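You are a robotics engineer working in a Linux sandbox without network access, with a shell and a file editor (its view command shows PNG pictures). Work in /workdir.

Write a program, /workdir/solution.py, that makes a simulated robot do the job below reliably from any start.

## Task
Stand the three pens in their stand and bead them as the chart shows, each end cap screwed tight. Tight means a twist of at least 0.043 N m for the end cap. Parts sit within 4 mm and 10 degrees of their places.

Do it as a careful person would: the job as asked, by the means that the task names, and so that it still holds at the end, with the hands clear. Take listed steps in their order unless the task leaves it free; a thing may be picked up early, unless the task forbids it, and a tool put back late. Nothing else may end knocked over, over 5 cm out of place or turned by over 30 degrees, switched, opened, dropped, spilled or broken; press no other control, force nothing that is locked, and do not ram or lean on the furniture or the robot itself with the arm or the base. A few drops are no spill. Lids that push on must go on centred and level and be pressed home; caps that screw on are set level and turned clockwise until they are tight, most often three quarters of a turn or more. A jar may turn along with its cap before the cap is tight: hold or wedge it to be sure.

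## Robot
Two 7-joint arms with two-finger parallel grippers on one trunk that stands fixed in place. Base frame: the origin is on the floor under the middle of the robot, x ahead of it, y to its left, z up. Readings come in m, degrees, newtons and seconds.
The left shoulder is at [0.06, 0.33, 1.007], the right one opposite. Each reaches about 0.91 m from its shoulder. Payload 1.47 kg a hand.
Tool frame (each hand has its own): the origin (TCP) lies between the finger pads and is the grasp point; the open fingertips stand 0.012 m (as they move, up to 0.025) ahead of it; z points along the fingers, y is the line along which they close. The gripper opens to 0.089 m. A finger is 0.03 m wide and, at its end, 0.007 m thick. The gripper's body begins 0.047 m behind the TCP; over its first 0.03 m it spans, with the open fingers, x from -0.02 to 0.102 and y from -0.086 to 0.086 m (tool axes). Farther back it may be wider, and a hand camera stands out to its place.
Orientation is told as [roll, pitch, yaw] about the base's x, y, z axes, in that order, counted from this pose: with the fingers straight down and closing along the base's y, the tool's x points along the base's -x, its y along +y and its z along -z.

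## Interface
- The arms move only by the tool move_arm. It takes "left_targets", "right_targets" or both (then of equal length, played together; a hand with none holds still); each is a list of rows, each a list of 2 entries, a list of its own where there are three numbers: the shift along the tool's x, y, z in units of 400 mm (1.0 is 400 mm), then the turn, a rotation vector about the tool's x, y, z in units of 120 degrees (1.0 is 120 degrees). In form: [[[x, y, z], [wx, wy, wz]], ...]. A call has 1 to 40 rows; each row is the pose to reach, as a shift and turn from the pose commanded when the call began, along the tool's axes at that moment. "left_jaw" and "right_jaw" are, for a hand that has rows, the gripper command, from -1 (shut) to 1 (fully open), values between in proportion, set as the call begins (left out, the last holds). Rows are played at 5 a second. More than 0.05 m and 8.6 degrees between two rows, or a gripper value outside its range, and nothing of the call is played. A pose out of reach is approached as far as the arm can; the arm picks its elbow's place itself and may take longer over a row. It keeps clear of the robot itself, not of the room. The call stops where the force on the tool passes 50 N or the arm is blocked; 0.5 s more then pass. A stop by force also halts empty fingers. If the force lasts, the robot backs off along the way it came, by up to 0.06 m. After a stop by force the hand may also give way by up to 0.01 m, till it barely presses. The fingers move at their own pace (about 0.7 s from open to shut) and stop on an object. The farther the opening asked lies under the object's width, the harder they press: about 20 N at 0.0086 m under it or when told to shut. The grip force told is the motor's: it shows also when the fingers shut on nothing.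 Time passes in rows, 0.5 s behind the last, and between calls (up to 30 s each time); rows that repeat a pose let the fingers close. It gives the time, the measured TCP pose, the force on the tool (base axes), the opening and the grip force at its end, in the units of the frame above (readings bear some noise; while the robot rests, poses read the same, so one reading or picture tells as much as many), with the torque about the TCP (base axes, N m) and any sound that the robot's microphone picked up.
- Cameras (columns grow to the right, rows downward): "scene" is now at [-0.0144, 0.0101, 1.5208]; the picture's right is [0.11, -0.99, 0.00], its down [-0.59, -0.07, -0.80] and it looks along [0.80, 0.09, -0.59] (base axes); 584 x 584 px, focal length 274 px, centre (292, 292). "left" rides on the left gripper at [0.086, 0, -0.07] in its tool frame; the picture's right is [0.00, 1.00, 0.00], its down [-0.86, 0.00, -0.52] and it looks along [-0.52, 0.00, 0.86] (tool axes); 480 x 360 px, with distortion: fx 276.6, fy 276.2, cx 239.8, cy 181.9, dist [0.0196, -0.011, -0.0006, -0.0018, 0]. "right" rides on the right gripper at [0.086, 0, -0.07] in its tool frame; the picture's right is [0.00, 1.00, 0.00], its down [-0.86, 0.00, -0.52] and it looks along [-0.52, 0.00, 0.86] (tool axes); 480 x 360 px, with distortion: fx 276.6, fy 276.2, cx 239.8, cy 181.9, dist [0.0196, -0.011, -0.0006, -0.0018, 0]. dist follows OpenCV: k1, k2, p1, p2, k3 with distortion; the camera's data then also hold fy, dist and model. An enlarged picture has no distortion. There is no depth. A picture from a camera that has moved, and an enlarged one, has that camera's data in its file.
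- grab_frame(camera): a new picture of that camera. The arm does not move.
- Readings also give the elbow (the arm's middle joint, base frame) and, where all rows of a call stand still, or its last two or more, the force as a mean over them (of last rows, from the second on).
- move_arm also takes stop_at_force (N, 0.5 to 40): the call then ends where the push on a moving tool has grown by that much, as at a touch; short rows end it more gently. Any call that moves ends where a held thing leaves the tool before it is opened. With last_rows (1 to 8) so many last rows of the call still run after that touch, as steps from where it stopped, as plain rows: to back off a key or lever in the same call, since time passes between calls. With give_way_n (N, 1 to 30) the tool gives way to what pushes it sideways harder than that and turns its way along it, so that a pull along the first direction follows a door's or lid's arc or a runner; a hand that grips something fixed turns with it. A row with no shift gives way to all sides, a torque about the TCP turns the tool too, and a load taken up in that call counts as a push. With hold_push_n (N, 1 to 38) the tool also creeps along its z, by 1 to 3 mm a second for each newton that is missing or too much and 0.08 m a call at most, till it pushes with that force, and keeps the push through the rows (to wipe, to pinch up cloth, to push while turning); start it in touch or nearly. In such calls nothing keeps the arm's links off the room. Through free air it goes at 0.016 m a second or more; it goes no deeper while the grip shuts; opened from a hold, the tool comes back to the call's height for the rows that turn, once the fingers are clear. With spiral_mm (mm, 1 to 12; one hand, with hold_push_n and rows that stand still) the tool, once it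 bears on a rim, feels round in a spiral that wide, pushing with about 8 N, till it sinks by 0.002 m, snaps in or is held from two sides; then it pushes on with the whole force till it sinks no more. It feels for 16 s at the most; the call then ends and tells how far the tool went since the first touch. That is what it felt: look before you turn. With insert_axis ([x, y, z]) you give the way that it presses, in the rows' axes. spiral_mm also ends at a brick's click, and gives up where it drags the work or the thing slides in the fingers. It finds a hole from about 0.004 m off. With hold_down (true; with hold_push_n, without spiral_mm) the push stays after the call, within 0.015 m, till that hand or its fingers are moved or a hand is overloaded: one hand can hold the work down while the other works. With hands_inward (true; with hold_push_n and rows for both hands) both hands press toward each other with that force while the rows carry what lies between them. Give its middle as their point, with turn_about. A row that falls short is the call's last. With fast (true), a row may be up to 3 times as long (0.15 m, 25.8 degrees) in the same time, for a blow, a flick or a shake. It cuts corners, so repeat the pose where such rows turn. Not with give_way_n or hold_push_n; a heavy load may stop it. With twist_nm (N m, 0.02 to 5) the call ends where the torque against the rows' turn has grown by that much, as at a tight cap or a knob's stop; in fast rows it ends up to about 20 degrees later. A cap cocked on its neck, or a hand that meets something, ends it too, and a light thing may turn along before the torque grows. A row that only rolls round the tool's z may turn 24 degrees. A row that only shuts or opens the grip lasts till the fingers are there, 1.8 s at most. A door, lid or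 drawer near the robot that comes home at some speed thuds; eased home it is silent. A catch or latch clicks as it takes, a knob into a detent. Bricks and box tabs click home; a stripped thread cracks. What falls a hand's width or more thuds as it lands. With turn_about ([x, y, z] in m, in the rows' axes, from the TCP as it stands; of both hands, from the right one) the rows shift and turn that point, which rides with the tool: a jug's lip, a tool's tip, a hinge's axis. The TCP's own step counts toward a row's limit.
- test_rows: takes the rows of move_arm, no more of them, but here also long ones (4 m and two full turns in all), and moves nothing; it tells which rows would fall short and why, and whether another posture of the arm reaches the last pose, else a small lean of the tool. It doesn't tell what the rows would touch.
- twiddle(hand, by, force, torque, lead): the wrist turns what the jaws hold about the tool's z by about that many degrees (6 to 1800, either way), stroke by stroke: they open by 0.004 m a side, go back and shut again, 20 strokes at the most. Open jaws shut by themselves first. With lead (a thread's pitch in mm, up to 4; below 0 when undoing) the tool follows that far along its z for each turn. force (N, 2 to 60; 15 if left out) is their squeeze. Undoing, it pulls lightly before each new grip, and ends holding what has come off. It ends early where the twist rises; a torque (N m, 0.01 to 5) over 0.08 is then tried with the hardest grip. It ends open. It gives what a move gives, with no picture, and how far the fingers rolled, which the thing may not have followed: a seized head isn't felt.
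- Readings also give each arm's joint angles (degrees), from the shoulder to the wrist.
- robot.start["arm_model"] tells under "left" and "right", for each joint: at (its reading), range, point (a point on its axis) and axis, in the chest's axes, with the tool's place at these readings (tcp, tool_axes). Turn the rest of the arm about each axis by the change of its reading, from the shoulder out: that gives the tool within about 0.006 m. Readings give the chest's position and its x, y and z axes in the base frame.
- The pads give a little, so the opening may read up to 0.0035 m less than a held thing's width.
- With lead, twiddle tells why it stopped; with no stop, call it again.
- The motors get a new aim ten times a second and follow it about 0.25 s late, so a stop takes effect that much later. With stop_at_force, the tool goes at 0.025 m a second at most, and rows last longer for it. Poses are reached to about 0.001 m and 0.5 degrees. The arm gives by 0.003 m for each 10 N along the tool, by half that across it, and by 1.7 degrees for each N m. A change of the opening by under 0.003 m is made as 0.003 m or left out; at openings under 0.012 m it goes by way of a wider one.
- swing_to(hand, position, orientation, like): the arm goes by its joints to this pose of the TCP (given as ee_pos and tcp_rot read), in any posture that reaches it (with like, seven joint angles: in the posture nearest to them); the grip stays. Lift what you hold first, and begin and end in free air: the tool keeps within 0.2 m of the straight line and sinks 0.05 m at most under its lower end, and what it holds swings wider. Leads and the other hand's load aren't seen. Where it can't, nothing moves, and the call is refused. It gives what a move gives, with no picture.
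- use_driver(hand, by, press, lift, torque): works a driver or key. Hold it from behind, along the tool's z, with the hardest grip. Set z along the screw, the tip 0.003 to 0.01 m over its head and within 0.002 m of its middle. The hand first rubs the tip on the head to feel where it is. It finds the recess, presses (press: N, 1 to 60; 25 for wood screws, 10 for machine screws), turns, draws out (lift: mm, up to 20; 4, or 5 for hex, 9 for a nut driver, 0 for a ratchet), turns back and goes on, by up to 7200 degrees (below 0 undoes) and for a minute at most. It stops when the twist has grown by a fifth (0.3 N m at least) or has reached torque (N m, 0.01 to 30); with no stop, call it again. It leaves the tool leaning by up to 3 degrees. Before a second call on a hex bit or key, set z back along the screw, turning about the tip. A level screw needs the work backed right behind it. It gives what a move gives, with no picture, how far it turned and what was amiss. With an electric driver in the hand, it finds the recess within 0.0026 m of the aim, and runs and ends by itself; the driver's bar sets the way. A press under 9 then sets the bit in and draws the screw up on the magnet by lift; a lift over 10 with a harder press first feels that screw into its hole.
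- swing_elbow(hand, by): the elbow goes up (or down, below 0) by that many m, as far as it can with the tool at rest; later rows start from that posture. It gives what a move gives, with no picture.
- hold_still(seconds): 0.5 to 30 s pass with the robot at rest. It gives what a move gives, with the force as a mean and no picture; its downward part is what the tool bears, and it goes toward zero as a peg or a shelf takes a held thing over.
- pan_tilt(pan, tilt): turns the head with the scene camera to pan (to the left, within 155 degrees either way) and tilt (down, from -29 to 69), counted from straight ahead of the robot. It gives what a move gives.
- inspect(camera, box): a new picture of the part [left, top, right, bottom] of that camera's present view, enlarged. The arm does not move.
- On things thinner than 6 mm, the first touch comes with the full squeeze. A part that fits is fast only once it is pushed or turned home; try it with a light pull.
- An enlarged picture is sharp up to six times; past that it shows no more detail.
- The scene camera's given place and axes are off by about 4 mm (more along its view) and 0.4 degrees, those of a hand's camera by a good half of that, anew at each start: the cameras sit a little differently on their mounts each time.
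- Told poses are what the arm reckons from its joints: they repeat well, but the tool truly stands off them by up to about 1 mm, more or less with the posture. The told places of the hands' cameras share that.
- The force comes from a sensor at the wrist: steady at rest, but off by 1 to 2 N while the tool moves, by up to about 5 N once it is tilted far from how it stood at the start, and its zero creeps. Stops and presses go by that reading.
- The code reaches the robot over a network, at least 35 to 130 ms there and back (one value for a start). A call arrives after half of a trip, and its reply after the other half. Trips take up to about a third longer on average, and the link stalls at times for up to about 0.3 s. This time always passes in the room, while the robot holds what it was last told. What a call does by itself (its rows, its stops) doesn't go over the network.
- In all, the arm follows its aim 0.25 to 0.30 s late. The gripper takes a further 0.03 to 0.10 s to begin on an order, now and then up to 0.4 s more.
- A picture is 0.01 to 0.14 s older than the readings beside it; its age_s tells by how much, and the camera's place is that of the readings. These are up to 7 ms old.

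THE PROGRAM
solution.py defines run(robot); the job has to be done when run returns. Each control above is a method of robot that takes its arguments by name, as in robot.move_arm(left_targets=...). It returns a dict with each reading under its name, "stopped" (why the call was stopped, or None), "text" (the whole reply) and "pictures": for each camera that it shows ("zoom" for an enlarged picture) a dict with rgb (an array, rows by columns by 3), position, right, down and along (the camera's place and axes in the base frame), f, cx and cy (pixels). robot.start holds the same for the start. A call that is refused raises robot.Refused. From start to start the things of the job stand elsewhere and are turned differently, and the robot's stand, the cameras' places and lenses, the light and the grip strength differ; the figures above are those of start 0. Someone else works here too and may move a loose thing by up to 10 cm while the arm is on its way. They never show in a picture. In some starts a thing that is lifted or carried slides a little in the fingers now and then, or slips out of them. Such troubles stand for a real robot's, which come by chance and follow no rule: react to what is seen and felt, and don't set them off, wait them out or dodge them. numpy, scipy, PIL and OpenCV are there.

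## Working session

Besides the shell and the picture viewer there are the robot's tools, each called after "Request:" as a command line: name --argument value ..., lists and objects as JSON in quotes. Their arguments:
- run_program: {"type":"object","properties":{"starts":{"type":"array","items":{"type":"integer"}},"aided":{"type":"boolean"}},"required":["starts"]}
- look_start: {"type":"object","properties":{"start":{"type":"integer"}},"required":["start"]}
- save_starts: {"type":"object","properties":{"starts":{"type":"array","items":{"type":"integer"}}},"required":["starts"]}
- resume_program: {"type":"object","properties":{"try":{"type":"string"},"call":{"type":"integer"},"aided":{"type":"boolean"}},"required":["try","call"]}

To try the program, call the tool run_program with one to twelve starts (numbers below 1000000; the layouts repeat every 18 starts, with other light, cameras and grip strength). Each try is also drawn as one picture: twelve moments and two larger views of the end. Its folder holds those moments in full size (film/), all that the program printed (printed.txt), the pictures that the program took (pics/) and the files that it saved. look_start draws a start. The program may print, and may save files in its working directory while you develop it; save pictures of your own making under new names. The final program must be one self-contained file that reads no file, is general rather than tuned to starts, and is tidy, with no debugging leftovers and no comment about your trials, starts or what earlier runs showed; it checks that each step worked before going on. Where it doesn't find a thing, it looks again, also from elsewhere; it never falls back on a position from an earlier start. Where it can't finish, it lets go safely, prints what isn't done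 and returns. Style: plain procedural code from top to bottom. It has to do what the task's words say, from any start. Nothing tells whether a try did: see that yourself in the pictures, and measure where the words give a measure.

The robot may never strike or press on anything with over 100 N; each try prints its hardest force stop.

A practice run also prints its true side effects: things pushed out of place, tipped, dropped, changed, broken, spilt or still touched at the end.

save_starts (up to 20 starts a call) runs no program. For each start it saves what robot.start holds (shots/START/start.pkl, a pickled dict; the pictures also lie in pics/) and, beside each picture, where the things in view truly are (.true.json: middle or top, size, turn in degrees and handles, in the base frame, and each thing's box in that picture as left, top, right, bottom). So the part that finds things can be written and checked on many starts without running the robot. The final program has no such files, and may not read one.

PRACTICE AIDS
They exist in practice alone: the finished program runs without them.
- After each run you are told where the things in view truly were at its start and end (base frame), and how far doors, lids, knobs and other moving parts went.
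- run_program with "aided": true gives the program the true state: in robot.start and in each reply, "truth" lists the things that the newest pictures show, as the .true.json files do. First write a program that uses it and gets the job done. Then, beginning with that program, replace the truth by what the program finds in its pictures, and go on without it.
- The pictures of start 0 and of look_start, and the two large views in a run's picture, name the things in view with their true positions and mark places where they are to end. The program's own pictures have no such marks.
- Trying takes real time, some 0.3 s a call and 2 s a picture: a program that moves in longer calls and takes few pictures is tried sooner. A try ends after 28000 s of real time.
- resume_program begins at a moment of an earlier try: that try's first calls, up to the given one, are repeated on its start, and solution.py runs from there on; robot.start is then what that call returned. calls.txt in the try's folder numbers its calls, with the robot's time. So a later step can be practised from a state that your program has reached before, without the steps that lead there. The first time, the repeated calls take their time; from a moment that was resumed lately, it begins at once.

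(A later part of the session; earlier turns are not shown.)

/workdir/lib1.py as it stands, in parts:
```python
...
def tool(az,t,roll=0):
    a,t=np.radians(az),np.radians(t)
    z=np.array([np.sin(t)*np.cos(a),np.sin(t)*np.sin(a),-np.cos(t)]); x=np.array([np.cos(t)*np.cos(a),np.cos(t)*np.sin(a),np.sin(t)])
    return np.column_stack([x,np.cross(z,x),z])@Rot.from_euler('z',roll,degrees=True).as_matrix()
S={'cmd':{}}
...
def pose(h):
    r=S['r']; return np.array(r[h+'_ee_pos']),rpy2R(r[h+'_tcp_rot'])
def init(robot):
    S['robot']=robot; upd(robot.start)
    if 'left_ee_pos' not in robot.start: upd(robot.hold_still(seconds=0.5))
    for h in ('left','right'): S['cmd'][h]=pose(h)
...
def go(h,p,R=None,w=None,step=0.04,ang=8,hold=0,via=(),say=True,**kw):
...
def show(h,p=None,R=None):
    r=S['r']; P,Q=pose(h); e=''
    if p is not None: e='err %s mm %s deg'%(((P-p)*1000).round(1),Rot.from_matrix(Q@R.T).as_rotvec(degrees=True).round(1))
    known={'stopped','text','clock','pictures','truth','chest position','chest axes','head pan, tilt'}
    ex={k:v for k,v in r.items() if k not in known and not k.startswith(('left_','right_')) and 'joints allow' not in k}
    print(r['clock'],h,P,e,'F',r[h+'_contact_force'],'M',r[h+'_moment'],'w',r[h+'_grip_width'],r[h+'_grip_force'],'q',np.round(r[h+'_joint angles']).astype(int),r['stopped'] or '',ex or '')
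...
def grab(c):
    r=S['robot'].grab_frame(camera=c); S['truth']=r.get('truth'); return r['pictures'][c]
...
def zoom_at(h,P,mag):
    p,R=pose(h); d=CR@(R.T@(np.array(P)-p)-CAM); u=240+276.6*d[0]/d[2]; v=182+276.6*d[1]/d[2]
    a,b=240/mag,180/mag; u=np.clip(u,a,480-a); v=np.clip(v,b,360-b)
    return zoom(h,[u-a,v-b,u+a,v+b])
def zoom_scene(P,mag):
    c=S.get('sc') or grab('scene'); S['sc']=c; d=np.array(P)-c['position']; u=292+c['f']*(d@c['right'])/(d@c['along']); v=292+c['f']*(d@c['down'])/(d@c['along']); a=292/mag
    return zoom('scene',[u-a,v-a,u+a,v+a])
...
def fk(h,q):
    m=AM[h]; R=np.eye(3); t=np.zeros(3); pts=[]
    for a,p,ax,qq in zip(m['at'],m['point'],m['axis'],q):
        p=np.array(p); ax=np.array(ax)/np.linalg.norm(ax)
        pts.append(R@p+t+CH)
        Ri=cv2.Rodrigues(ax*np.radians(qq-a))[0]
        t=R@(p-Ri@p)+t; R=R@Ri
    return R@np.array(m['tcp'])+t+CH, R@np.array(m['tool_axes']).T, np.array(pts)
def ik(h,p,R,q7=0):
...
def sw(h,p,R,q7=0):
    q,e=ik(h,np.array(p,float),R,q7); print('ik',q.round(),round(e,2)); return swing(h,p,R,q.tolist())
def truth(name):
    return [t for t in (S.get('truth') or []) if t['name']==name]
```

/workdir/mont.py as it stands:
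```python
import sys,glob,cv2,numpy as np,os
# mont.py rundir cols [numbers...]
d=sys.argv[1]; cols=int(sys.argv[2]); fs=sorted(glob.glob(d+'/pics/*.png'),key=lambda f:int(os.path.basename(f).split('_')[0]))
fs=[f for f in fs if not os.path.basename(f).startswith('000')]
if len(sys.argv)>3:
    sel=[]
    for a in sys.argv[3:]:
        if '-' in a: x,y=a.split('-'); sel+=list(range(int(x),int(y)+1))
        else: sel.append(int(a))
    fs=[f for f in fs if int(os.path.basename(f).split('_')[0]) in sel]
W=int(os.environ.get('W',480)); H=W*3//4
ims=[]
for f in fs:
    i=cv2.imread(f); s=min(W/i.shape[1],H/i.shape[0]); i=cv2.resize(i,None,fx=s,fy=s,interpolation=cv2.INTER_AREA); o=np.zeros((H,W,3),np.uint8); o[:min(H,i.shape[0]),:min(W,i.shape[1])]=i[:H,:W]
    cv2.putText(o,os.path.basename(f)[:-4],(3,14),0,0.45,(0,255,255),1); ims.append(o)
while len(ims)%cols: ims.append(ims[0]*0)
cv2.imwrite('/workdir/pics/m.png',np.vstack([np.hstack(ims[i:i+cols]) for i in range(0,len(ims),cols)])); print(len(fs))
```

```bash
cd /workdir; d=$(ls -d runs/*|tail -1); echo $d; sed -e "s/'size': \[[^]]*\], //g; s/'name': //g; s/'centre': //g; s/, 'foot_top_z'//g" $d/printed.txt | cut -c1-260 | head -42; python3 mont.py $d 4
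```

```text
runs/006_start0
ik [ 13.  -1.  -0. 136.  -1.  -2.   1.] 0.0
3.6 right [ 0.6199 -0.2003  1.    ] err [-0.1 -0.3  0. ] mm [ 0.2  0.1 -0.2] deg F [0.8, 0.6, -1.2] M [-0.14, -0.07, -0.03] w 0.0887 0.1 q [ 22  -1 -10 136  -2  -2   2]  
ik [ -0.  38.   2.  84. -28.  50. -70.] 0.0
6.1 left [0.7322 0.3808 0.8683] err [-0.1 -0.  -0.6] mm [0.1 0.1 0. ] deg F [0.0, 0.0, -0.4] M [0.01, 0.0, 0.0] w 0.0887 0.0 q [  0  38   2  84 -28  50 -70]  
7.6 left [0.7425 0.3809 0.8198] err [-0.2  0.1 -0.1] mm [ 0.   0.2 -0. ] deg F [0.2, 0.0, -0.3] M [0.01, 0.03, 0.01] w 0.0216 0.1 q [  0  44   1  82 -30  46 -68]  
10.8 left [0.7487 0.381  0.7856] err [-0.2  0.2  1. ] mm [ 0.   0.1 -0.1] deg F [-0.2, -0.3, 1.7] M [0.03, 0.07, 0.03] w 0.0219 0.2 q [  0  49   0  80 -30  44 -67]  
11.6 left [0.7485 0.381  0.7905] err [-0.4  0.2 -0.1] mm [ 0.   0.2 -0. ] deg F [0.1, -0.1, -0.1] M [0.01, 0.01, 0.0] w 0.0216 0.0 q [  0  48   0  80 -30  44 -67]  
13.0 left [0.7493 0.381  0.7904] err [ 0.4  0.2 -0.2] mm [ 0.   0.2 -0. ] deg F [0.1, -0.1, -0.3] M [0.02, 0.01, 0.0] w 0.0109 20.3 q [  0  48   0  80 -30  44 -67]  
[{'pink pen', [0.753, 0.362, 0.771], 'yaw': 179.0, 'tilt': 90: [0.766, 0.777]}]
14.9 left [0.7487 0.3811 0.9102] err [-0.2  0.3 -0.4] mm [-0.  0. -0.] deg F [0.2, 0.0, -1.1] M [0.04, 0.01, 0.01] w 0.0109 19.8 q [  0  39   3  76 -27  57 -73]  
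ik [ 14.  45.   0. 105.   1. -40.  -1.] 0.0
18.1 left [0.7789 0.146  0.9053] err [ 0.  -0.8  0.6] mm [-0.1  0.   0.1] deg F [0.4, -0.5, -0.4] M [0.0, 0.0, 0.03] w 0.0109 20.2 q [ 14  45   0 104   1 -40  -1]  
19.3 left [0.7794 0.1466 0.8554] err [ 0.5 -0.2  0.7] mm [-0.1 -0.1  0. ] deg F [0.4, -0.4, -0.3] M [0.0, 0.01, 0.03] w 0.0109 19.8 q [ 14  53   0 101   1 -44  -1]  
[{'pink pen', [0.798, 0.142, 0.873], 'yaw': -26.0, 'tilt': 0: [0.796, 0.951]}] [{'pen stand', [0.798, 0.082, 0.771], 'yaw': -90.0, 'tilt': 0: [0.75, 0.792]}]
21.9 left [0.7791 0.1477 0.8284] err [ 0.2  0.9 -0.3] mm [ 0.1 -0.   0.2] deg F [0.1, 1.8, 0.2] M [0.09, 0.01, 0.08] w 0.0109 20.0 q [ 14  57   0  99   1 -46  -1]  
[{'pink pen', [0.798, 0.143, 0.846], 'yaw': -26.0, 'tilt': 0: [0.769, 0.924]}]
23.3 left [0.7793 0.1466 0.8292] err [ 0.4 -0.2  0.5] mm [ 0.1 -0.   0.2] deg F [0.4, -0.6, -0.1] M [0.01, 0.02, 0.06] w 0.0248 0.1 q [ 14  57   0  99   1 -46  -1]  
24.5 left [0.7331 0.1585 0.8456] err [-0.2  0.4 -0.2] mm [ 0.1 -0.   0.2] deg F [0.4, -0.6, -0.3] M [0.01, -0.01, 0.06] w 0.0248 0.0 q [ 14  49   0 113   1 -52  -1]  
[{'pink pen', [0.796, 0.144, 0.833], 'yaw': -23.0, 'tilt': 2: [0.756, 0.911]}]
25.8 left [0.6822 0.2081 0.8959] err [-1.1 -0.   0.1] mm [0.2 0.1 0.2] deg F [0.4, -0.5, -0.2] M [0.0, 0.01, 0.04] w 0.0248 0.0 q [  9  35   0 130  -6 -54   2]  
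ik [ -5.  17.  -1. 151.  -8. -35.   3.] 0.0
27.1 left [0.5719 0.3565 0.8376] err [-0.1  0.5 -0.4] mm [-0.  -0.2 -0.2] deg F [0.4, 0.0, -0.3] M [-0.01, 0.03, 0.0] w 0.0248 0.1 q [ -5  17  -2 151  -8 -36   3]  
28.5 left [0.5716 0.3559 0.803 ] err [-0.4 -0.1 -0. ] mm [-0.   0.1  0.1] deg F [0.1, -0.1, 0.2] M [0.0, 0.04, 0.01] w 0.0275 0.0 q [ -4  25  -2 150  -7 -41   2]  
31.3 left [0.5718 0.356  0.7781] err [-0.2  0.   3.1] mm [-0.   0.1  0.1] deg F [0.2, -0.3, 0.2] M [0.03, 0.01, 0.03] w 0.0275 0.0 q [ -4  31  -2 148  -6 -45   2] stopped in row 10 (left hand): the force on the tool changed by as much as was asked; the command
32.4 left [0.5718 0.356  0.7781] err [0. 0. 0.] mm [0. 0. 0.] deg F [0.4, -0.2, 0.2] M [0.02, 0.02, 0.02] w 0.0275 0.0 q [ -4  31  -2 148  -6 -45   2]  
corner [0.57970703 0.3560138  0.75003795]
33.4 left [0.5718 0.356  0.7781] err [-0.2  0.   0.1] mm [0. 0. 0.] deg F [0.4, -0.2, 0.1] M [0.02, 0.02, 0.02] w 0.0275 0.0 q [ -4  31  -2 148  -6 -45   2]  
34.8 left [0.5718 0.3561 0.7782] err [-0.2  0.1  0.2] mm [-0.   0.  -0.1] deg F [0.4, 0.2, 0.1] M [0.02, 0.01, 0.02] w 0.0133 20.9 q [ -4  31  -2 148  -6 -45   1]  
[{'gold spacer bead', [0.58, 0.356, 0.755], 'yaw': -145.0, 'tilt': 0: [0.75, 0.759]}, {'gold spacer bead', [0.623, -0.092, 0.754], 'yaw': 70.0, 'tilt': 0: [0.75, 0.759]}, {'gold spacer bead', [0.672, -0.081, 0.754], 'yaw': -6.0, 'tilt': 0: [0.75, 0.759]}, {'go
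36.0 left [0.5708 0.3566 0.8783] err [-1.2  0.6  0.3] mm [-0.   0.  -0.1] deg F [0.1, -0.1, -0.3] M [-0.01, -0.01, 0.0] w 0.0133 20.2 q [ -6   8  -1 152 -11 -27   5]  
[{'gold spacer bead', [0.579, 0.356, 0.854], 'yaw': -145.0, 'tilt': 0: [0.85, 0.859]}, {'gold spacer bead', [0.623, -0.092, 0.754], 'yaw': 70.0, 'tilt': 0: [0.75, 0.759]}, {'gold spacer bead', [0.672, -0.081, 0.754], 'yaw': -6.0, 'tilt': 0: [0.75, 0.759]}, {'g
ik [ 14.  27.  -0. 103.  -1.   3.   2.] 0.0
37.9 left [0.7621 0.1511 0.9691] err [ 0.9 -0.1  0.1] mm [ 0.  -0.1  0.1] deg F [0.2, -0.2, 0.1] M [0.0, 0.04, 0.0] w 0.0133 20.6 q [ 14  27   0 103  -4   3   4]  
39.1 left [0.7755 0.147  0.9429] err [-0.2 -0.6 -0.1] mm [ 0.1 -0.1  0.1] deg F [0.3, -0.3, -0.4] M [0.01, 0.01, 0.02] w 0.0133 19.7 q [ 14  32   0 100  -4   1   4]  
[{'gold spacer bead', [0.784, 0.145, 0.919], 'yaw': -159.0, 'tilt': 0: [0.915, 0.924]}, {'gold spacer bead', [0.623, -0.092, 0.754], 'yaw': 70.0, 'tilt': 0: [0.75, 0.759]}, {'gold spacer bead', [0.672, -0.081, 0.754], 'yaw': -6.0, 'tilt': 0: [0.75, 0.759]}, {'
40.5 left [0.79   0.1441 0.9432] err [-0.3  0.2  0.2] mm [ 0.1 -0.1  0.1] deg F [0.1, -0.1, -0.5] M [-0.01, -0.03, 0.0] w 0.0133 19.7 q [14 35  0 96 -4  3  4]  
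[{'gold spacer bead', [0.798, 0.142, 0.919], 'yaw': -159.0, 'tilt': 0: [0.915, 0.924]}, {'gold spacer bead', [0.623, -0.092, 0.754], 'yaw': 70.0, 'tilt': 0: [0.75, 0.759]}, {'gold spacer bead', [0.672, -0.081, 0.754], 'yaw': -6.0, 'tilt': 0: [0.75, 0.759]}, {'
41.6 left [0.79   0.1441 0.9432] err [-0.6  0.2  0.2] mm [ 0.1 -0.1  0.1] deg F [0.0, -0.1, -0.5] M [-0.01, -0.03, 0.01] w 0.0133 20.1 q [14 35  0 96 -4  3  4]  
42.6 left [0.791  0.144  0.9432] err [0.1 0.1 0.2] mm [ 0.1 -0.1  0.1] deg F [0.1, -0.3, -0.5] M [0.01, -0.03, 0.03] w 0.0133 19.9 q [14 35  0 95 -4  3  4]  
43.6 left [0.7909 0.144  0.9432] err [ 0.  -0.2  0.2] mm [ 0.1 -0.1  0.1] deg F [0.2, -0.2, -0.5] M [0.0, -0.02, 0.01] w 0.0133 20.3 q [14 35  0 95 -4  3  4]  
44.6 left [0.7909 0.144  0.9432] err [ 0.  -0.5  0.2] mm [ 0.1 -0.1  0.1] deg F [0.1, -0.3, -0.3] M [0.01, -0.01, 0.02] w 0.0133 19.7 q [14 35  0 95 -4  3  4]  
45.6 left [0.791  0.144  0.9432] err [ 0.4 -0.5  0.2] mm [ 0.1 -0.1  0.1] deg F [0.2, -0.3, -0.4] M [0.01, -0.02, 0.03] w 0.0133 19.4 q [14 35  0 95 -4  3  4]  
12
```

View /workdir/pics/m.png

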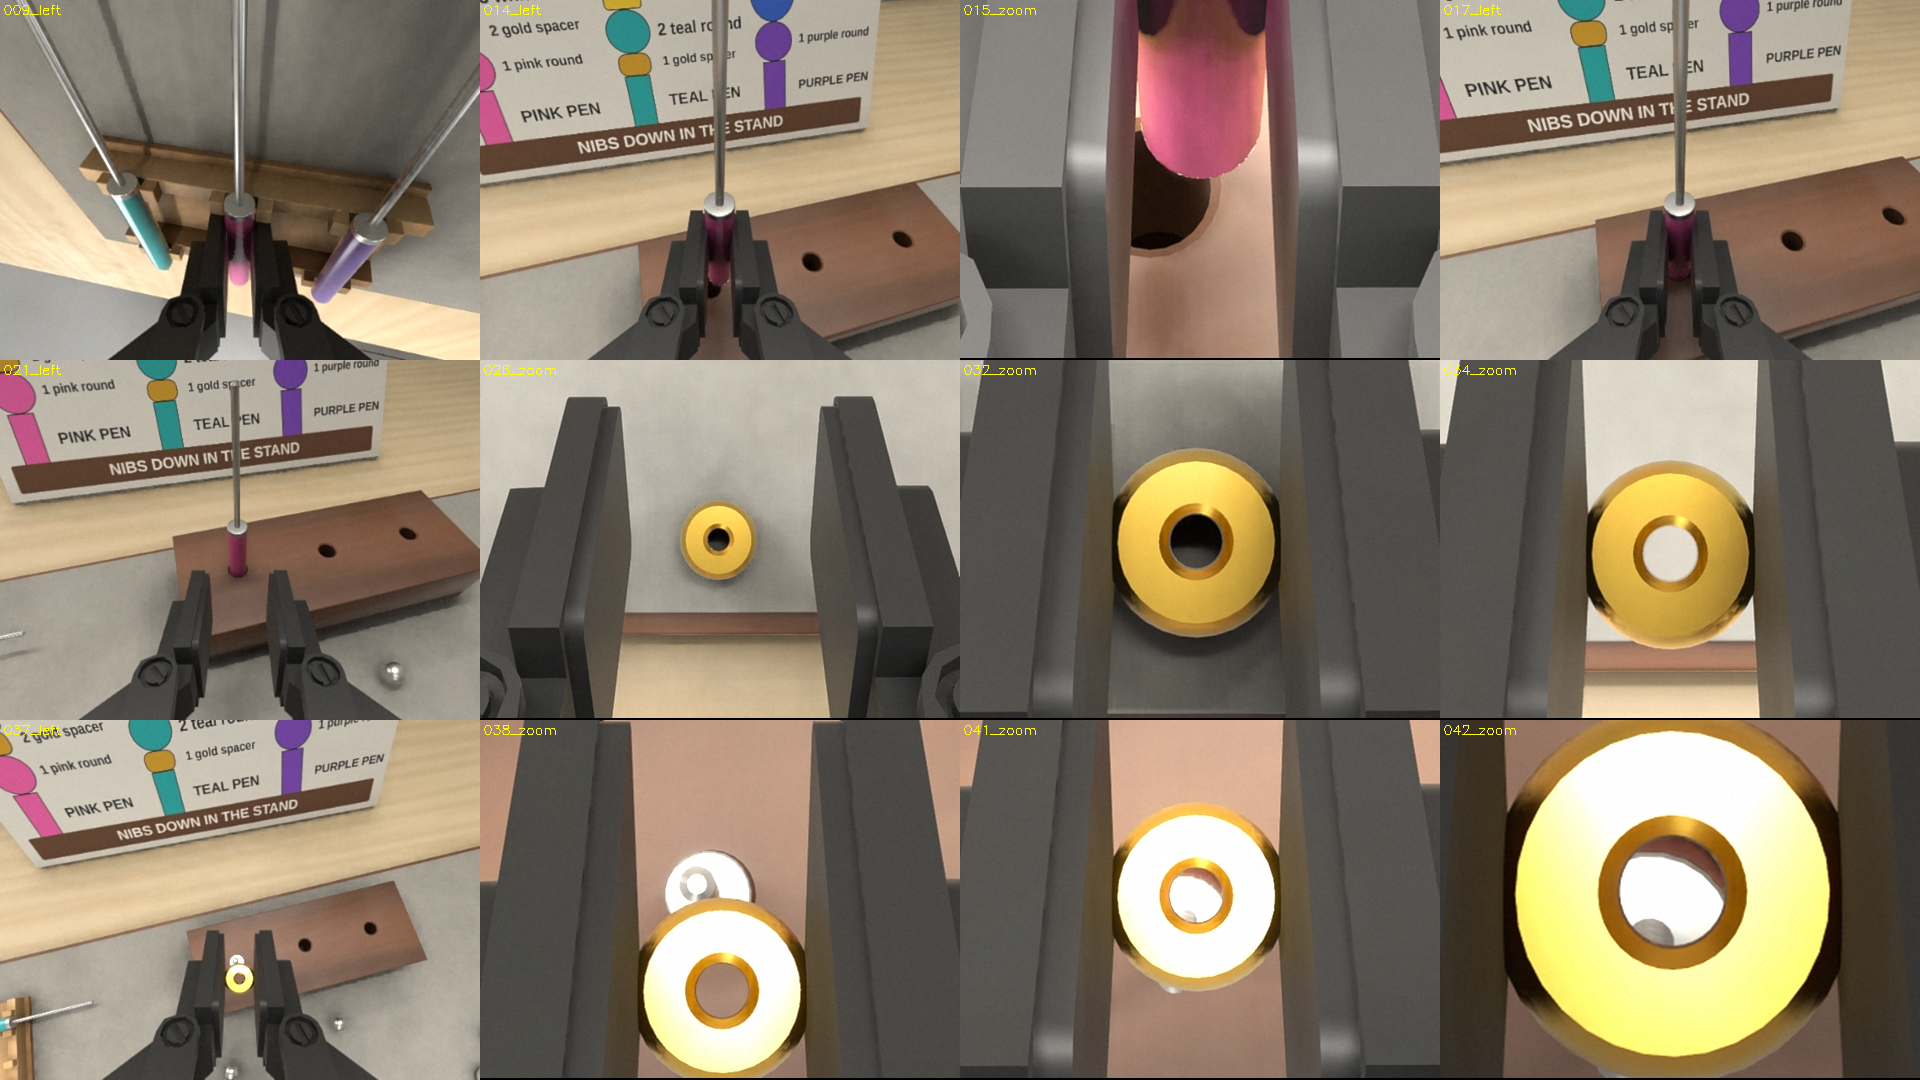

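```bash
cd /workdir; cat >> lib1.py <<'E'
T=46.8
UP=np.array([0,0,1.])
CORNER=np.array([-0.015,0,0.025])
def at(P,R,g): return np.array(P)-R@g
def tr(*names,near=None):
    out=[]
    for t in S.get('truth') or []:
        if t['name'] in names and (near is None or np.linalg.norm(np.array(t['centre'][:2])-near[:2])<0.03): out.append('%s %s y%d t%d'%(t['name'],t['centre'],t['yaw'],t['tilt']))
    print('   TRUTH',' | '.join(out))
E
cat lib1.py > solution.py; cat >> solution.py <<'E'
def run(robot):
    init(robot)
    R=tool(-14,T); Tp=np.array([0.7926,0.1449,0.911]); f=np.array([np.cos(np.radians(-14)),np.sin(np.radians(-14)),0])
    N=('pink pen','gold spacer bead','end cap','pen stand')
    go('left',at(Tp+0.004*UP,R,CORNER),R,hold=1); zoom_at('left',Tp,6)
    go('left',at(Tp-0.012*UP,R,CORNER),step=0.002,stop_at_force=3); zoom_at('left',Tp,6); tr(*N,near=Tp)
    go('left',at(Tp-0.06*UP+[0.003,-0.0005,0],R,CORNER),step=0.005,stop_at_force=3); zoom_at('left',Tp-0.06*UP,3); tr(*N,near=Tp)
    go('left',None,w=0.03,hold=1)
    go('left',S['cmd']['left'][0]-0.04*f+0.03*UP); grab('left'); tr(*N,near=Tp)
    go('left',at(Tp+0.004*UP-0.035*f,R,CORNER)); zoom_at('left',Tp,6)
    B=np.array([0.704,0.173,0.75])
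    go('left',at(B+0.03*UP,R,CORNER),via=[(at(B+0.16*UP,R,CORNER),R)],w=0.028); zoom_at('left',B,4)
    go('left',at(B+0.001*UP,R,CORNER),step=0.005,stop_at_force=3)
    go('left',None,w=0.0,hold=2); zoom_at('left',B,6)
    go('left',at(Tp+0.004*UP-0.035*f,R,CORNER),via=[(at(B+0.165*UP,R,CORNER),R)],hold=1); zoom_at('left',Tp-0.015*f,4); zoom_at('left',Tp,6); tr(*N,near=Tp)
E
sed -n 30,36p runs/006_start0/calls.txt
```

```text
30 39.1 s move_arm
31 39.2 s grab_frame
32 39.3 s inspect
33 40.5 s move_arm
34 40.5 s inspect
35 40.6 s inspect
36 41.6 s move_arm
```

Request:
resume_program --try "runs/006_start0" --call 35 --aided true

```text
start 0: the program ran to its end; ended at 58 s after 19 calls; force stops 0; side effects: pen tip is still touched; picture: runs/007_start0/film.png
truly, at the start (base frame, m): pen stand middle [0.798, 0.082, 0.771], turned -90.0 degrees; pink pen middle [0.753, 0.362, 0.771], turned 0.0 degrees; pink round bead middle [0.753, -0.263, 0.758], turned 171.0 degrees; gold spacer bead middle [0.58, 0.356, 0.754], turned -146.0 degrees; white cube bead middle [0.621, -0.233, 0.757], turned -90.0 degrees; gold spacer bead middle [0.623, -0.092, 0.754], turned 70.0 degrees; pink round bead middle [0.58, 0.432, 0.758], turned 97.0 degrees; teal pen middle [0.797, 0.362, 0.771], turned 0.0 degrees; gold spacer bead middle [0.672, -0.081, 0.754], turned -6.0 degrees; teal round bead middle [0.662, 0.261, 0.758], turned 120.0 degrees; yellow cube bead middle [0.673, -0.233, 0.757], turned -90.0 degrees; white round bead middle [0.64, -0.059, 0.758], turned -6.0 degrees; gold spacer bead middle [0.673, -0.133, 0.754], turned -90.0 degrees; purple pen middle [0.709, 0.362, 0.771], turned 0.0 degrees; purple round bead middle [0.673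, -0.183, 0.758], turned -90.0 degrees; blue barrel bead middle [0.621, -0.183, 0.762], turned -90.0 degrees
truly, at the end (base frame, m): pen stand middle [0.798, 0.079, 0.771], turned -90.0 degrees; pink pen middle [0.796, 0.144, 0.833], turned -23.0 degrees; pink round bead middle [0.753, -0.263, 0.758], turned 171.0 degrees; gold spacer bead middle [0.795, 0.144, 0.842], turned -158.0 degrees; white cube bead middle [0.621, -0.233, 0.757], turned -90.0 degrees; gold spacer bead middle [0.623, -0.092, 0.754], turned 70.0 degrees; teal pen middle [0.797, 0.362, 0.771], turned 0.0 degrees; gold spacer bead middle [0.672, -0.081, 0.754], turned -6.0 degrees; yellow cube bead middle [0.673, -0.233, 0.757], turned -90.0 degrees; white round bead middle [0.64, -0.059, 0.758], turned -6.0 degrees; gold spacer bead middle [0.673, -0.133, 0.754], turned -90.0 degrees; purple pen middle [0.709, 0.363, 0.771], turned 0.0 degrees; purple round bead middle [0.673, -0.183, 0.758], turned -90.0 degrees; blue barrel bead middle [0.621, -0.183, 0.762], turned -90.0 degrees; gold spacer bead middle [0.624, -0.131, 0.754], turned 75.0 degrees; end cap middle [0.759, 0.153, 0.921], turned -137.0 degrees
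41.6 left [0.7848 0.1466 0.9431] err [-0.1 -0.2  0.1] mm [ 0.1 -0.1  0.1] deg F [0.2, 0.0, -0.4] M [-0.02, -0.01, -0.02] w 0.0133 20.2 q [14 34  0 97 -4  2  4]  
44.1 left [0.7852 0.1468 0.9273] err [ 0.3 -0.   0.3] mm [ 0.1 -0.1  0.1] deg F [0.2, -0.4, 0.0] M [0.03, 0.04, 0.03] w 0.0133 20.2 q [14 35  0 98 -4  0  4]  
   TRUTH pink pen [0.796, 0.144, 0.833] y-23 t2 | gold spacer bead [0.793, 0.144, 0.903] y-159 t0
46.8 left [0.7878 0.1462 0.8793] err [-0.1 -0.1  0.3] mm [ 0.1 -0.1  0.1] deg F [0.2, -0.2, -0.4] M [-0.01, -0.02, 0.01] w 0.0133 19.7 q [14 41 -1 97 -4 -5  4]  
   TRUTH pink pen [0.796, 0.144, 0.833] y-23 t2 | gold spacer bead [0.796, 0.145, 0.856] y-159 t0
48.0 left [0.7879 0.1457 0.879 ] err [ 0.  -0.6 -0. ] mm [ 0.1 -0.1 -0.4] deg F [0.3, -0.4, -0.3] M [0.02, 0.01, 0.02] w 0.0296 0.0 q [13 41  0 97 -4 -5  4]  
49.0 left [0.7494 0.1561 0.9083] err [ 0.3  0.1 -0.7] mm [-0.   0.1 -0.4] deg F [0.5, -0.3, -0.6] M [0.01, 0.02, 0.02] w 0.0296 0.1 q [ 13  31   1 108  -4  -6   4]  
   TRUTH pink pen [0.796, 0.144, 0.833] y-23 t2 | gold spacer bead [0.795, 0.144, 0.842] y-158 t2
50.1 left [0.7511 0.1555 0.9431] err [0.2 0.2 0.1] mm [-0.   0.1 -0.4] deg F [0.1, -0.4, 0.1] M [0.03, 0.02, 0.03] w 0.0296 0.1 q [ 12  28   2 107  -4  -1   3]  
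52.0 left [0.6968 0.1751 0.809 ] err [0.5 0.2 1. ] mm [-0.   0.1 -0.4] deg F [0.4, -0.5, -0.5] M [0.02, -0.01, 0.03] w 0.0296 0.1 q [ 14  37  -1 120  -3 -24   2]  
53.9 left [0.6962 0.175  0.7791] err [-0.1  0.1  0.1] mm [-0.   0.1 -0.4] deg F [0.4, -0.1, -0.2] M [-0.01, 0.02, 0.0] w 0.0296 0.0 q [ 14  42  -1 118  -3 -27   2]  
55.5 left [0.6961 0.175  0.779 ] err [-0.2  0.1 -0. ] mm [-0.   0.1 -0.4] deg F [0.3, -0.2, -0.2] M [0.01, 0.02, 0.01] w 0.0128 19.9 q [ 14  42  -1 118  -3 -27   2]  
57.8 left [0.7511 0.155  0.9428] err [ 0.2 -0.3 -0.2] mm [-0.   0.1 -0.4] deg F [0.2, -0.2, -0.2] M [0.0, 0.02, 0.0] w 0.0128 19.9 q [ 12  28   1 107  -4  -1   3]  
   TRUTH pink pen [0.796, 0.144, 0.833] y-23 t2 | gold spacer bead [0.795, 0.144, 0.842] y-158 t2
```

```bash
cd /workdir; d=$(ls -d runs/*|tail -1); echo $d; W=400 python3 mont.py $d 4 43-200; tail -3 $d/calls.txt
```

```text
runs/007_start0
10
52 57.8 s move_arm
53 57.8 s inspect
54 57.9 s inspect
```

View /workdir/pics/m.png

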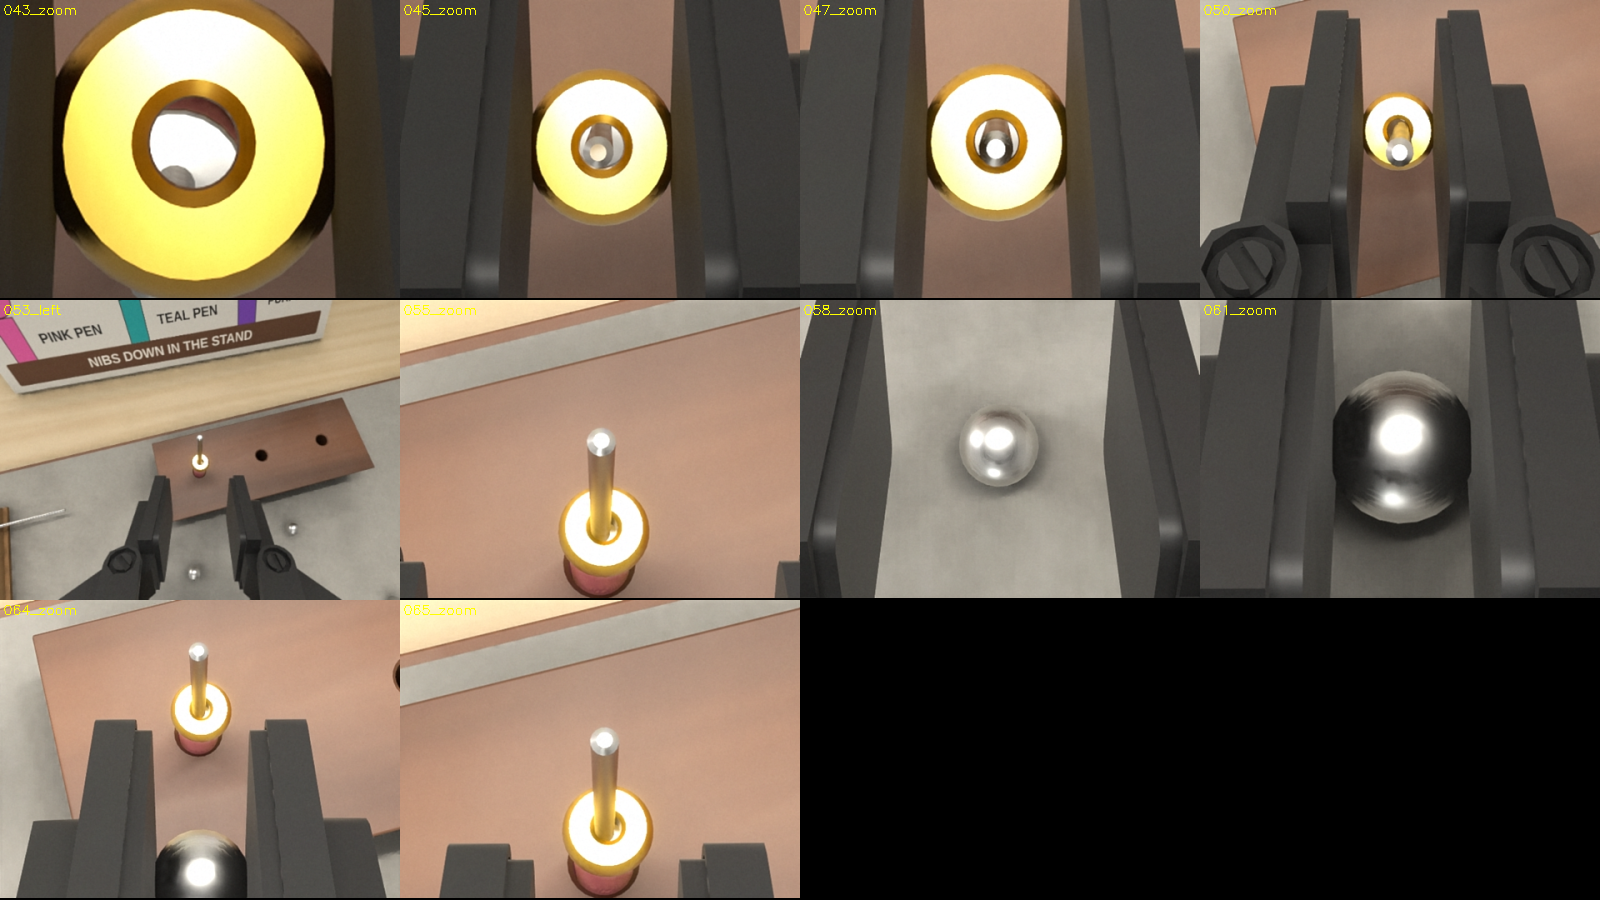

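```bash
cd /workdir; cat lib1.py > solution.py; cat >> solution.py <<'E'
def run(robot):
    init(robot)
    R=tool(-14,T); Tp=np.array([0.7927,0.1447,0.911])
    N=('pink pen','end cap','pen stand')
    go('left',at(Tp+0.003*UP,R,CORNER),R,hold=1)
    r=go('left',at(Tp-0.012*UP,R,CORNER),step=0.001,stop_at_force=2); grab('left'); tr(*N,near=Tp)
    p,Q=pose('left'); C=p+Q@CORNER; print('corner',C)
    def turn(a0,a1,**kw):
        R1=tool(a1,T); via=[(at(C,tool(a,T),CORNER),tool(a,T)) for a in np.linspace(a0,a1,int(abs(a1-a0)/6)+1)[1:-1]]
        return go('left',at(C,R1,CORNER),R1,via=via,**kw)
    turn(-14,-44); grab('left'); tr(*N,near=Tp)
    for k in range(4):
        go('left',None,w=0.022); grab('left'); tr(*N,near=Tp)
        turn(-44,16)
        go('left',None,w=0.0); 
        turn(16,-44); zoom_at('left',Tp,3); tr(*N,near=Tp)
    go('left',None,w=0.03)
    go('left',S['cmd']['left'][0]+[-0.05,0.03,0.0]); zoom_at('left',Tp,4); tr(*N,near=Tp)
E
```

```text
(no output)
```

Request:
resume_program --try "runs/007_start0" --call 54 --aided true

```text
start 0: the program ran to its end; ended at 96 s after 32 calls; force stops 0; side effects: none; picture: runs/008_start0/film.png
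truly, at the start (base frame, m): pen stand middle [0.798, 0.082, 0.771], turned -90.0 degrees; pink pen middle [0.753, 0.362, 0.771], turned 0.0 degrees; pink round bead middle [0.753, -0.263, 0.758], turned 171.0 degrees; gold spacer bead middle [0.58, 0.356, 0.754], turned -146.0 degrees; white cube bead middle [0.621, -0.233, 0.757], turned -90.0 degrees; gold spacer bead middle [0.623, -0.092, 0.754], turned 70.0 degrees; pink round bead middle [0.58, 0.432, 0.758], turned 97.0 degrees; teal pen middle [0.797, 0.362, 0.771], turned 0.0 degrees; gold spacer bead middle [0.672, -0.081, 0.754], turned -6.0 degrees; teal round bead middle [0.662, 0.261, 0.758], turned 120.0 degrees; yellow cube bead middle [0.673, -0.233, 0.757], turned -90.0 degrees; white round bead middle [0.64, -0.059, 0.758], turned -6.0 degrees; gold spacer bead middle [0.673, -0.133, 0.754], turned -90.0 degrees; purple pen middle [0.709, 0.362, 0.771], turned 0.0 degrees; purple round bead middle [0.673, -0.183, 0.758], turned -90.0 degrees; blue barrel bead middle [0.621, -0.183, 0.762], turned -90.0 degrees
truly, at the end (base frame, m): pen stand middle [0.798, 0.079, 0.771], turned -90.0 degrees; pink pen middle [0.796, 0.144, 0.833], turned 113.0 degrees; pink round bead middle [0.753, -0.263, 0.758], turned 171.0 degrees; gold spacer bead middle [0.796, 0.145, 0.842], turned -23.0 degrees; white cube bead middle [0.621, -0.233, 0.757], turned -90.0 degrees; gold spacer bead middle [0.623, -0.092, 0.754], turned 70.0 degrees; teal pen middle [0.797, 0.362, 0.771], turned 0.0 degrees; gold spacer bead middle [0.672, -0.081, 0.754], turned -6.0 degrees; yellow cube bead middle [0.673, -0.233, 0.757], turned -90.0 degrees; white round bead middle [0.64, -0.059, 0.758], turned -6.0 degrees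; gold spacer bead middle [0.673, -0.133, 0.754], turned -90.0 degrees; purple pen middle [0.709, 0.363, 0.771], turned 0.0 degrees; purple round bead middle [0.673, -0.183, 0.758], turned -90.0 degrees; blue barrel bead middle [0.621, -0.183, 0.762], turned -90.0 degrees; gold spacer bead middle [0.624, -0.131, 0.754], turned 75.0 degrees; end cap middle [0.793, 0.146, 0.914], turned -44.0 degrees
5  0.1426 0.9354] err [-0.4 -0.2 -0.3] mm [-0.1 -0.   0.1] deg F [0.5, -0.2, -0.4] M [0.0, 0.01, 0.03] w 0.0128 19.6 q [ 52  46 -44  90  -1  17  45]  
78.7 left [0.7866 0.1514 0.9357] err [-0.7  0.9  0. ] mm [-0.2 -0.3  0.2] deg F [0.3, 0.1, -0.3] M [0.04, -0.04, 0.03] w 0.0128 19.5 q [-27  48  48  90  -8  16 -39]  
   TRUTH pink pen [0.796, 0.144, 0.834] y-141 t2 | end cap [0.793, 0.145, 0.914] y74 t2
79.8 left [0.7868 0.151  0.9359] err [-0.5  0.5  0.2] mm [-0.  -0.2  0.2] deg F [0.1, -0.2, -0.4] M [-0.03, -0.02, 0.01] w 0.0224 0.0 q [-27  48  48  90  -8  16 -39]  
   TRUTH pink pen [0.796, 0.144, 0.833] y-141 t2 | end cap [0.793, 0.145, 0.914] y74 t2
82.6 left [0.7852 0.1425 0.9361] err [-0.2 -0.3  0.4] mm [-0.  -0.1  0.2] deg F [0.2, 0.1, -0.7] M [0.0, -0.03, -0.01] w 0.0219 0.1 q [ 52  46 -45  90  -2  17  46]  
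83.6 left [0.7852 0.1428 0.9359] err [-0.2  0.   0.2] mm [ 0.  -0.1  0.2] deg F [0.1, 0.3, -0.6] M [-0.01, -0.04, -0.02] w 0.0128 19.8 q [ 52  46 -45  90  -2  17  46]  
86.2 left [0.7872 0.1509 0.9359] err [-0.1  0.4  0.2] mm [-0.1 -0.2 -0. ] deg F [0.6, 0.2, 0.0] M [0.09, 0.0, 0.0] w 0.0128 19.8 q [-27  48  48  90  -8  16 -39]  
   TRUTH pink pen [0.796, 0.144, 0.834] y166 t2 | end cap [0.793, 0.145, 0.914] y15 t2
87.3 left [0.7872 0.1509 0.9361] err [-0.1  0.4  0.4] mm [-0.2 -0.3  0.1] deg F [0.1, -0.4, -0.1] M [0.02, 0.01, 0.01] w 0.0224 0.2 q [-27  48  48  90  -8  16 -39]  
   TRUTH pink pen [0.796, 0.144, 0.833] y166 t2 | end cap [0.793, 0.145, 0.914] y15 t2
90.3 left [0.7847 0.143  0.9358] err [-0.7  0.2  0.1] mm [0.1 0.1 0.1] deg F [0.4, -0.3, -0.2] M [0.02, 0.02, 0.03] w 0.0224 0.1 q [ 52  46 -44  90  -2  17  45]  
91.3 left [0.7847 0.1433 0.9357] err [-0.7  0.5  0. ] mm [0.1 0.1 0. ] deg F [0.5, -0.1, -0.4] M [0.01, 0.01, 0.02] w 0.0128 19.5 q [ 52  46 -44  90  -2  17  45]  
93.9 left [0.7868 0.151  0.9359] err [-0.5  0.5  0.2] mm [-0.2 -0.3  0.1] deg F [0.4, 0.2, 0.0] M [0.11, 0.0, 0.01] w 0.0128 20.0 q [-27  48  48  90  -8  16 -39]  
   TRUTH pink pen [0.796, 0.144, 0.834] y113 t2 | end cap [0.793, 0.145, 0.914] y-44 t2
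95.0 left [0.7869 0.1507 0.936 ] err [-0.4  0.2  0.3] mm [-0.2 -0.3  0.1] deg F [0.2, -0.5, 0.0] M [0.03, 0.02, 0.02] w 0.0299 0.2 q [-27  48  48  90  -8  16 -39]  
96.2 left [0.7362 0.1808 0.9348] err [-1.1  0.3 -0.9] mm [-0.1 -0.3  0.1] deg F [0.1, -0.2, -0.2] M [-0.01, -0.01, 0.01] w 0.0299 0.0 q [-40  42  56 106  -6  11 -42]  
   TRUTH pink pen [0.796, 0.144, 0.833] y113 t2 | end cap [0.793, 0.146, 0.914] y-44 t2
```

```bash
cd /workdir; head -14 runs/008_start0/printed.txt | cut -c1-250
```

```text
59.0 left [0.7847 0.1471 0.9416] err [-0.3  0.5 -0.4] mm [-0.   0.2  0.1] deg F [0.2, -0.2, -0.4] M [0.0, 0.0, 0.0] w 0.0128 19.7 q [13 34  1 97 -4  2  4]  
61.7 left [0.7854 0.1469 0.9357] err [0.4 0.3 8.7] mm [-0.   0.1  0.1] deg F [0.3, 0.0, 0.5] M [-0.02, -0.01, -0.01] w 0.0128 20.2 q [13 34  1 97 -4  2  4] stopped in row 11 (left hand): the force on the tool changed by as much as was asked; the comm
   TRUTH pink pen [0.796, 0.144, 0.833] y-22 t2 | end cap [0.793, 0.145, 0.914] y-136 t2
corner [0.79306837 0.14497154 0.90763798]
63.4 left [0.7871 0.1504 0.9357] err [-0.2 -0.1  0. ] mm [ 0.  -0.2 -0.1] deg F [0.0, -0.1, -0.1] M [0.11, -0.06, 0.06] w 0.0128 20.4 q [-26  48  48  90  -7  16 -39]  
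   TRUTH pink pen [0.796, 0.144, 0.833] y-31 t2 | end cap [0.793, 0.145, 0.914] y-166 t2
64.5 left [0.7871 0.1503 0.9357] err [-0.2 -0.2  0. ] mm [ 0.  -0.2  0. ] deg F [-0.1, -0.6, -0.4] M [0.02, -0.03, 0.04] w 0.0224 0.0 q [-26  48  48  90  -7  16 -39]  
   TRUTH pink pen [0.796, 0.144, 0.833] y-31 t2 | end cap [0.793, 0.145, 0.914] y-166 t2
67.3 left [0.785  0.1432 0.9361] err [-0.4  0.4  0.4] mm [0.  0.1 0.4] deg F [0.2, -0.3, -0.2] M [0.02, 0.01, 0.03] w 0.0224 0.0 q [ 52  46 -45  90  -1  17  45]  
68.3 left [0.785  0.1432 0.9358] err [-0.4  0.4  0.1] mm [0.  0.1 0.3] deg F [0.3, -0.1, -0.4] M [0.01, 0.0, 0.02] w 0.0128 20.6 q [ 52  46 -45  90  -1  17  45]  
70.9 left [0.7867 0.1511 0.9358] err [-0.6  0.6  0.1] mm [0. 0. 0.] deg F [0.5, 0.2, -0.3] M [0.09, -0.08, 0.02] w 0.0128 19.9 q [-27  48  48  90  -7  17 -39]  
   TRUTH pink pen [0.796, 0.144, 0.833] y-84 t2 | end cap [0.793, 0.145, 0.914] y135 t2
72.0 left [0.7866 0.1507 0.9358] err [-0.7  0.2  0.1] mm [0.1 0.1 0. ] deg F [0.2, -0.4, -0.3] M [0.01, 0.0, 0.0] w 0.0219 0.0 q [-26  48  48  90  -7  16 -39]  
   TRUTH pink pen [0.796, 0.144, 0.833] y-84 t2 | end cap [0.793, 0.146, 0.914] y135 t2
```

```bash
cd /workdir; python3 - <<'E'
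exec(open('lib1.py').read())
g=np.array([0,0,0.02])
for h,P in (('right',[0.798,0.144,0.81]),('right',[0.798,0.017,0.81]),('left',[0.798,-0.133,0.81])):
  for az in ((25,33,40) if h=='right' else (-25,-33,-40)):
    for t in (47,52):
      for q7 in (-150,150):
        R=tool(az,t,180); q,e=ik(h,at(P,R,g),R,q7); print(h,az,t,q7,q.round(),round(e,1),fk(h,q)[2][[3,4]].round(3).tolist())
E
```

```text
right 25 47 -150 [  34.   73.   -2.   46.  -18.   15. -156.] 0.0 [[0.308, -0.168, 1.04], [0.592, 0.013, 0.941]]
right 25 47 150 [ 49.  80. -38.  43.  46.  20. 173.] 0.0 [[0.278, -0.127, 1.019], [0.571, 0.048, 0.937]]
right 25 52 -150 [  33.   73.   -4.   50.  -29.    7. -143.] 0.0 [[0.309, -0.171, 1.045], [0.593, -0.002, 0.926]]
right 25 52 150 [ 48.  77. -28.  49.  38.   8. 173.] 0.0 [[0.276, -0.127, 1.028], [0.561, 0.044, 0.915]]
right 33 47 -150 [  29.   73.    7.   47.  -13.   13. -173.] 0.0 [[0.315, -0.181, 1.041], [0.596, 0.002, 0.937]]
right 33 47 150 [ 35.  73.  -5.  47.  11.  13. 173.] 0.0 [[0.304, -0.162, 1.042], [0.586, 0.018, 0.937]]
right 33 52 -150 [  30.   72.    3.   53.  -11.    3. -173.] 0.0 [[0.313, -0.179, 1.046], [0.588, -0.004, 0.915]]
right 33 52 150 [ 34.  72.  -2.  53.   9.   3. 173.] 0.0 [[0.305, -0.165, 1.047], [0.578, 0.012, 0.915]]
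right 40 47 -150 [  17.   79.   35.   43.  -44.   19. -173.] 0.0 [[0.334, -0.214, 1.021], [0.615, -0.022, 0.937]]
right 40 47 150 [ 32.  73.   2.  46.  17.  15. 157.] 0.0 [[0.31, -0.172, 1.04], [0.593, 0.011, 0.941]]
right 40 52 -150 [  18.   76.   26.   49.  -36.    8. -173.] 0.0 [[0.334, -0.215, 1.03], [0.607, -0.028, 0.915]]
right 40 52 150 [ 32.  72.   4.  50.  28.   6. 145.] 0.0 [[0.308, -0.17, 1.045], [0.58, 0.018, 0.925]]
right 25 47 -150 [  24.   56.    0.   79.   -8.   -2. -173.] 0.0 [[0.309, -0.218, 1.126], [0.578, -0.096, 0.937]]
right 25 47 150 [ 27.  56.  -1.  79.   9.  -2. 173.] 0.0 [[0.304, -0.207, 1.126], [0.571, -0.079, 0.937]]
right 25 52 -150 [  25.   57.   -2.   82.   -6.  -11. -173.] 0.0 [[0.309, -0.213, 1.121], [0.569, -0.1, 0.915]]
right 25 52 150 [ 26.  57.   1.  81.   7. -11. 173.] 0.0 [[0.308, -0.211, 1.121], [0.561, -0.083, 0.915]]
right 33 47 -150 [  10.   59.   17.   77.  -27.    0. -173.] 0.0 [[0.33, -0.267, 1.116], [0.596, -0.125, 0.937]]
right 33 47 150 [ 24.  57.   6.  76.  38.   2. 134.] 0.0 [[0.308, -0.215, 1.125], [0.574, -0.063, 0.953]]
right 33 52 -150 [  12.   59.   14.   80.  -25.   -9. -173.] 0.0 [[0.33, -0.262, 1.113], [0.588, -0.131, 0.915]]
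right 33 52 150 [ 12.  59.  15.  81. -11.  -9. 173.] 0.0 [[0.327, -0.257, 1.116], [0.578, -0.115, 0.915]]
right 40 47 -150 [  -3.   66.   37.   73.  -48.    8. -173.] 0.0 [[0.346, -0.315, 1.089], [0.615, -0.149, 0.937]]
right 40 47 150 [ 24.  57.   4.  72.  55.   9. 114.] 0.0 [[0.309, -0.216, 1.124], [0.588, -0.068, 0.97]]
right 40 52 -150 [  -1.   65.   31.   76.  -45.   -2. -173.] 0.0 [[0.345, -0.31, 1.09], [0.607, -0.155, 0.915]]
right 40 52 150 [25. 57.  4. 71. 79.  8. 90.] 0.0 [[0.308, -0.212, 1.122], [0.588, -0.06, 0.974]]
left -25 47 -150 [  33.   71.   -2.   50.  -18.   13. -156.] 0.0 [[0.308, 0.172, 1.053], [0.592, -0.002, 0.941]]
left -25 47 150 [ 47.  75. -29.  49.  38.  15. 173.] 0.0 [[0.279, 0.131, 1.037], [0.571, -0.037, 0.937]]
left -25 52 -150 [  33.   70.   -5.   54.  -30.    5. -143.] 0.0 [[0.309, 0.174, 1.056], [0.593, 0.013, 0.927]]
left -25 52 150 [ 46.  74. -23.  54.  33.   5. 173.] 0.0 [[0.279, 0.132, 1.043], [0.561, -0.033, 0.915]]
left -33 47 -150 [  28.   71.    8.   51.  -14.   11. -173.] 0.0 [[0.317, 0.188, 1.053], [0.596, 0.009, 0.937]]
left -33 47 150 [ 34.  71.  -2.  52.   9.  11. 173.] 0.0 [[0.306, 0.169, 1.055], [0.586, -0.006, 0.937]]
left -33 52 -150 [  29.   70.    4.   56.  -12.    2. -173.] 0.0 [[0.315, 0.185, 1.056], [0.588, 0.015, 0.915]]
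left -33 52 150 [ 32.  70.   0.  57.   6.   1. 173.] 0.0 [[0.308, 0.172, 1.057], [0.578, -0.001, 0.915]]
left -40 47 -150 [  16.   76.   33.   48.  -42.   17. -173.] 0.0 [[0.337, 0.224, 1.034], [0.615, 0.033, 0.937]]
left -40 47 150 [ 31.  71.   2.  50.  20.  13. 153.] 0.0 [[0.31, 0.176, 1.053], [0.591, -0.004, 0.942]]
left -40 52 -150 [  17.   74.   26.   53.  -36.    6. -173.] 0.0 [[0.336, 0.223, 1.04], [0.607, 0.039, 0.915]]
left -40 52 150 [ 31.  71.   5.  54.  33.   5. 140.] 0.0 [[0.308, 0.173, 1.055], [0.578, -0.013, 0.929]]
```

```bash
cd /workdir; tail -1 runs/008_start0/calls.txt; cat lib1.py > solution.py; cat >> solution.py <<'E'
def run(robot):
    init(robot)
    Tp=np.array([0.793,0.1455,0.911]); C=np.array([0.793,0.1455,0.9077])
    N=('pink pen','end cap','pen stand')
    RA=tool(38,47,180); g=np.array([0,0,0.02]); P=np.array([0.7965,0.144,0.811]); fa=np.array([np.cos(np.radians(38)),np.sin(np.radians(38)),0])
    sw('right',at(P-0.08*fa+0.06*UP,RA,g),RA,150)
    go('right',at(P-0.03*fa+0.0*UP,RA,g),w=0.03); grab('right')
    go('right',at(P,RA,g),step=0.01,stop_at_force=3); grab('right')
    go('right',None,w=0.0,hold=2); grab('right'); zoom_scene(P+0.05*UP,3); tr(*N,near=Tp)
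    R=tool(-14,T)
    go('left',at(C-[0.035,-0.009,0],R,CORNER),R); zoom_at('left',Tp,4); tr(*N,near=Tp)
    c=truth('end cap'); c=[t for t in c if t['centre'][2]>0.85][0]['centre']; C[:2]=c[:2]
    go('left',at(C,R,CORNER),R,w=0.022,step=0.01); zoom_at('left',Tp,6)
    def turn(a0,a1,**kw):
        R1=tool(a1,T); via=[(at(C,tool(a,T),CORNER),tool(a,T)) for a in np.linspace(a0,a1,int(abs(a1-a0)/6)+1)[1:-1]]
        return go('left',at(C,R1,CORNER),R1,via=via,**kw)
    turn(-14,4)
    for k in range(14):
        go('left',None,w=0.0,say=False)
        r=turn(4,-56); show('right'); grab('left'); tr(*N,near=Tp)
        if k==0: zoom_scene(P+0.05*UP,3)
        go('left',None,w=0.022,say=False)
        turn(-56,4,say=False)
E
```

```text
86 96.2 s inspect
```

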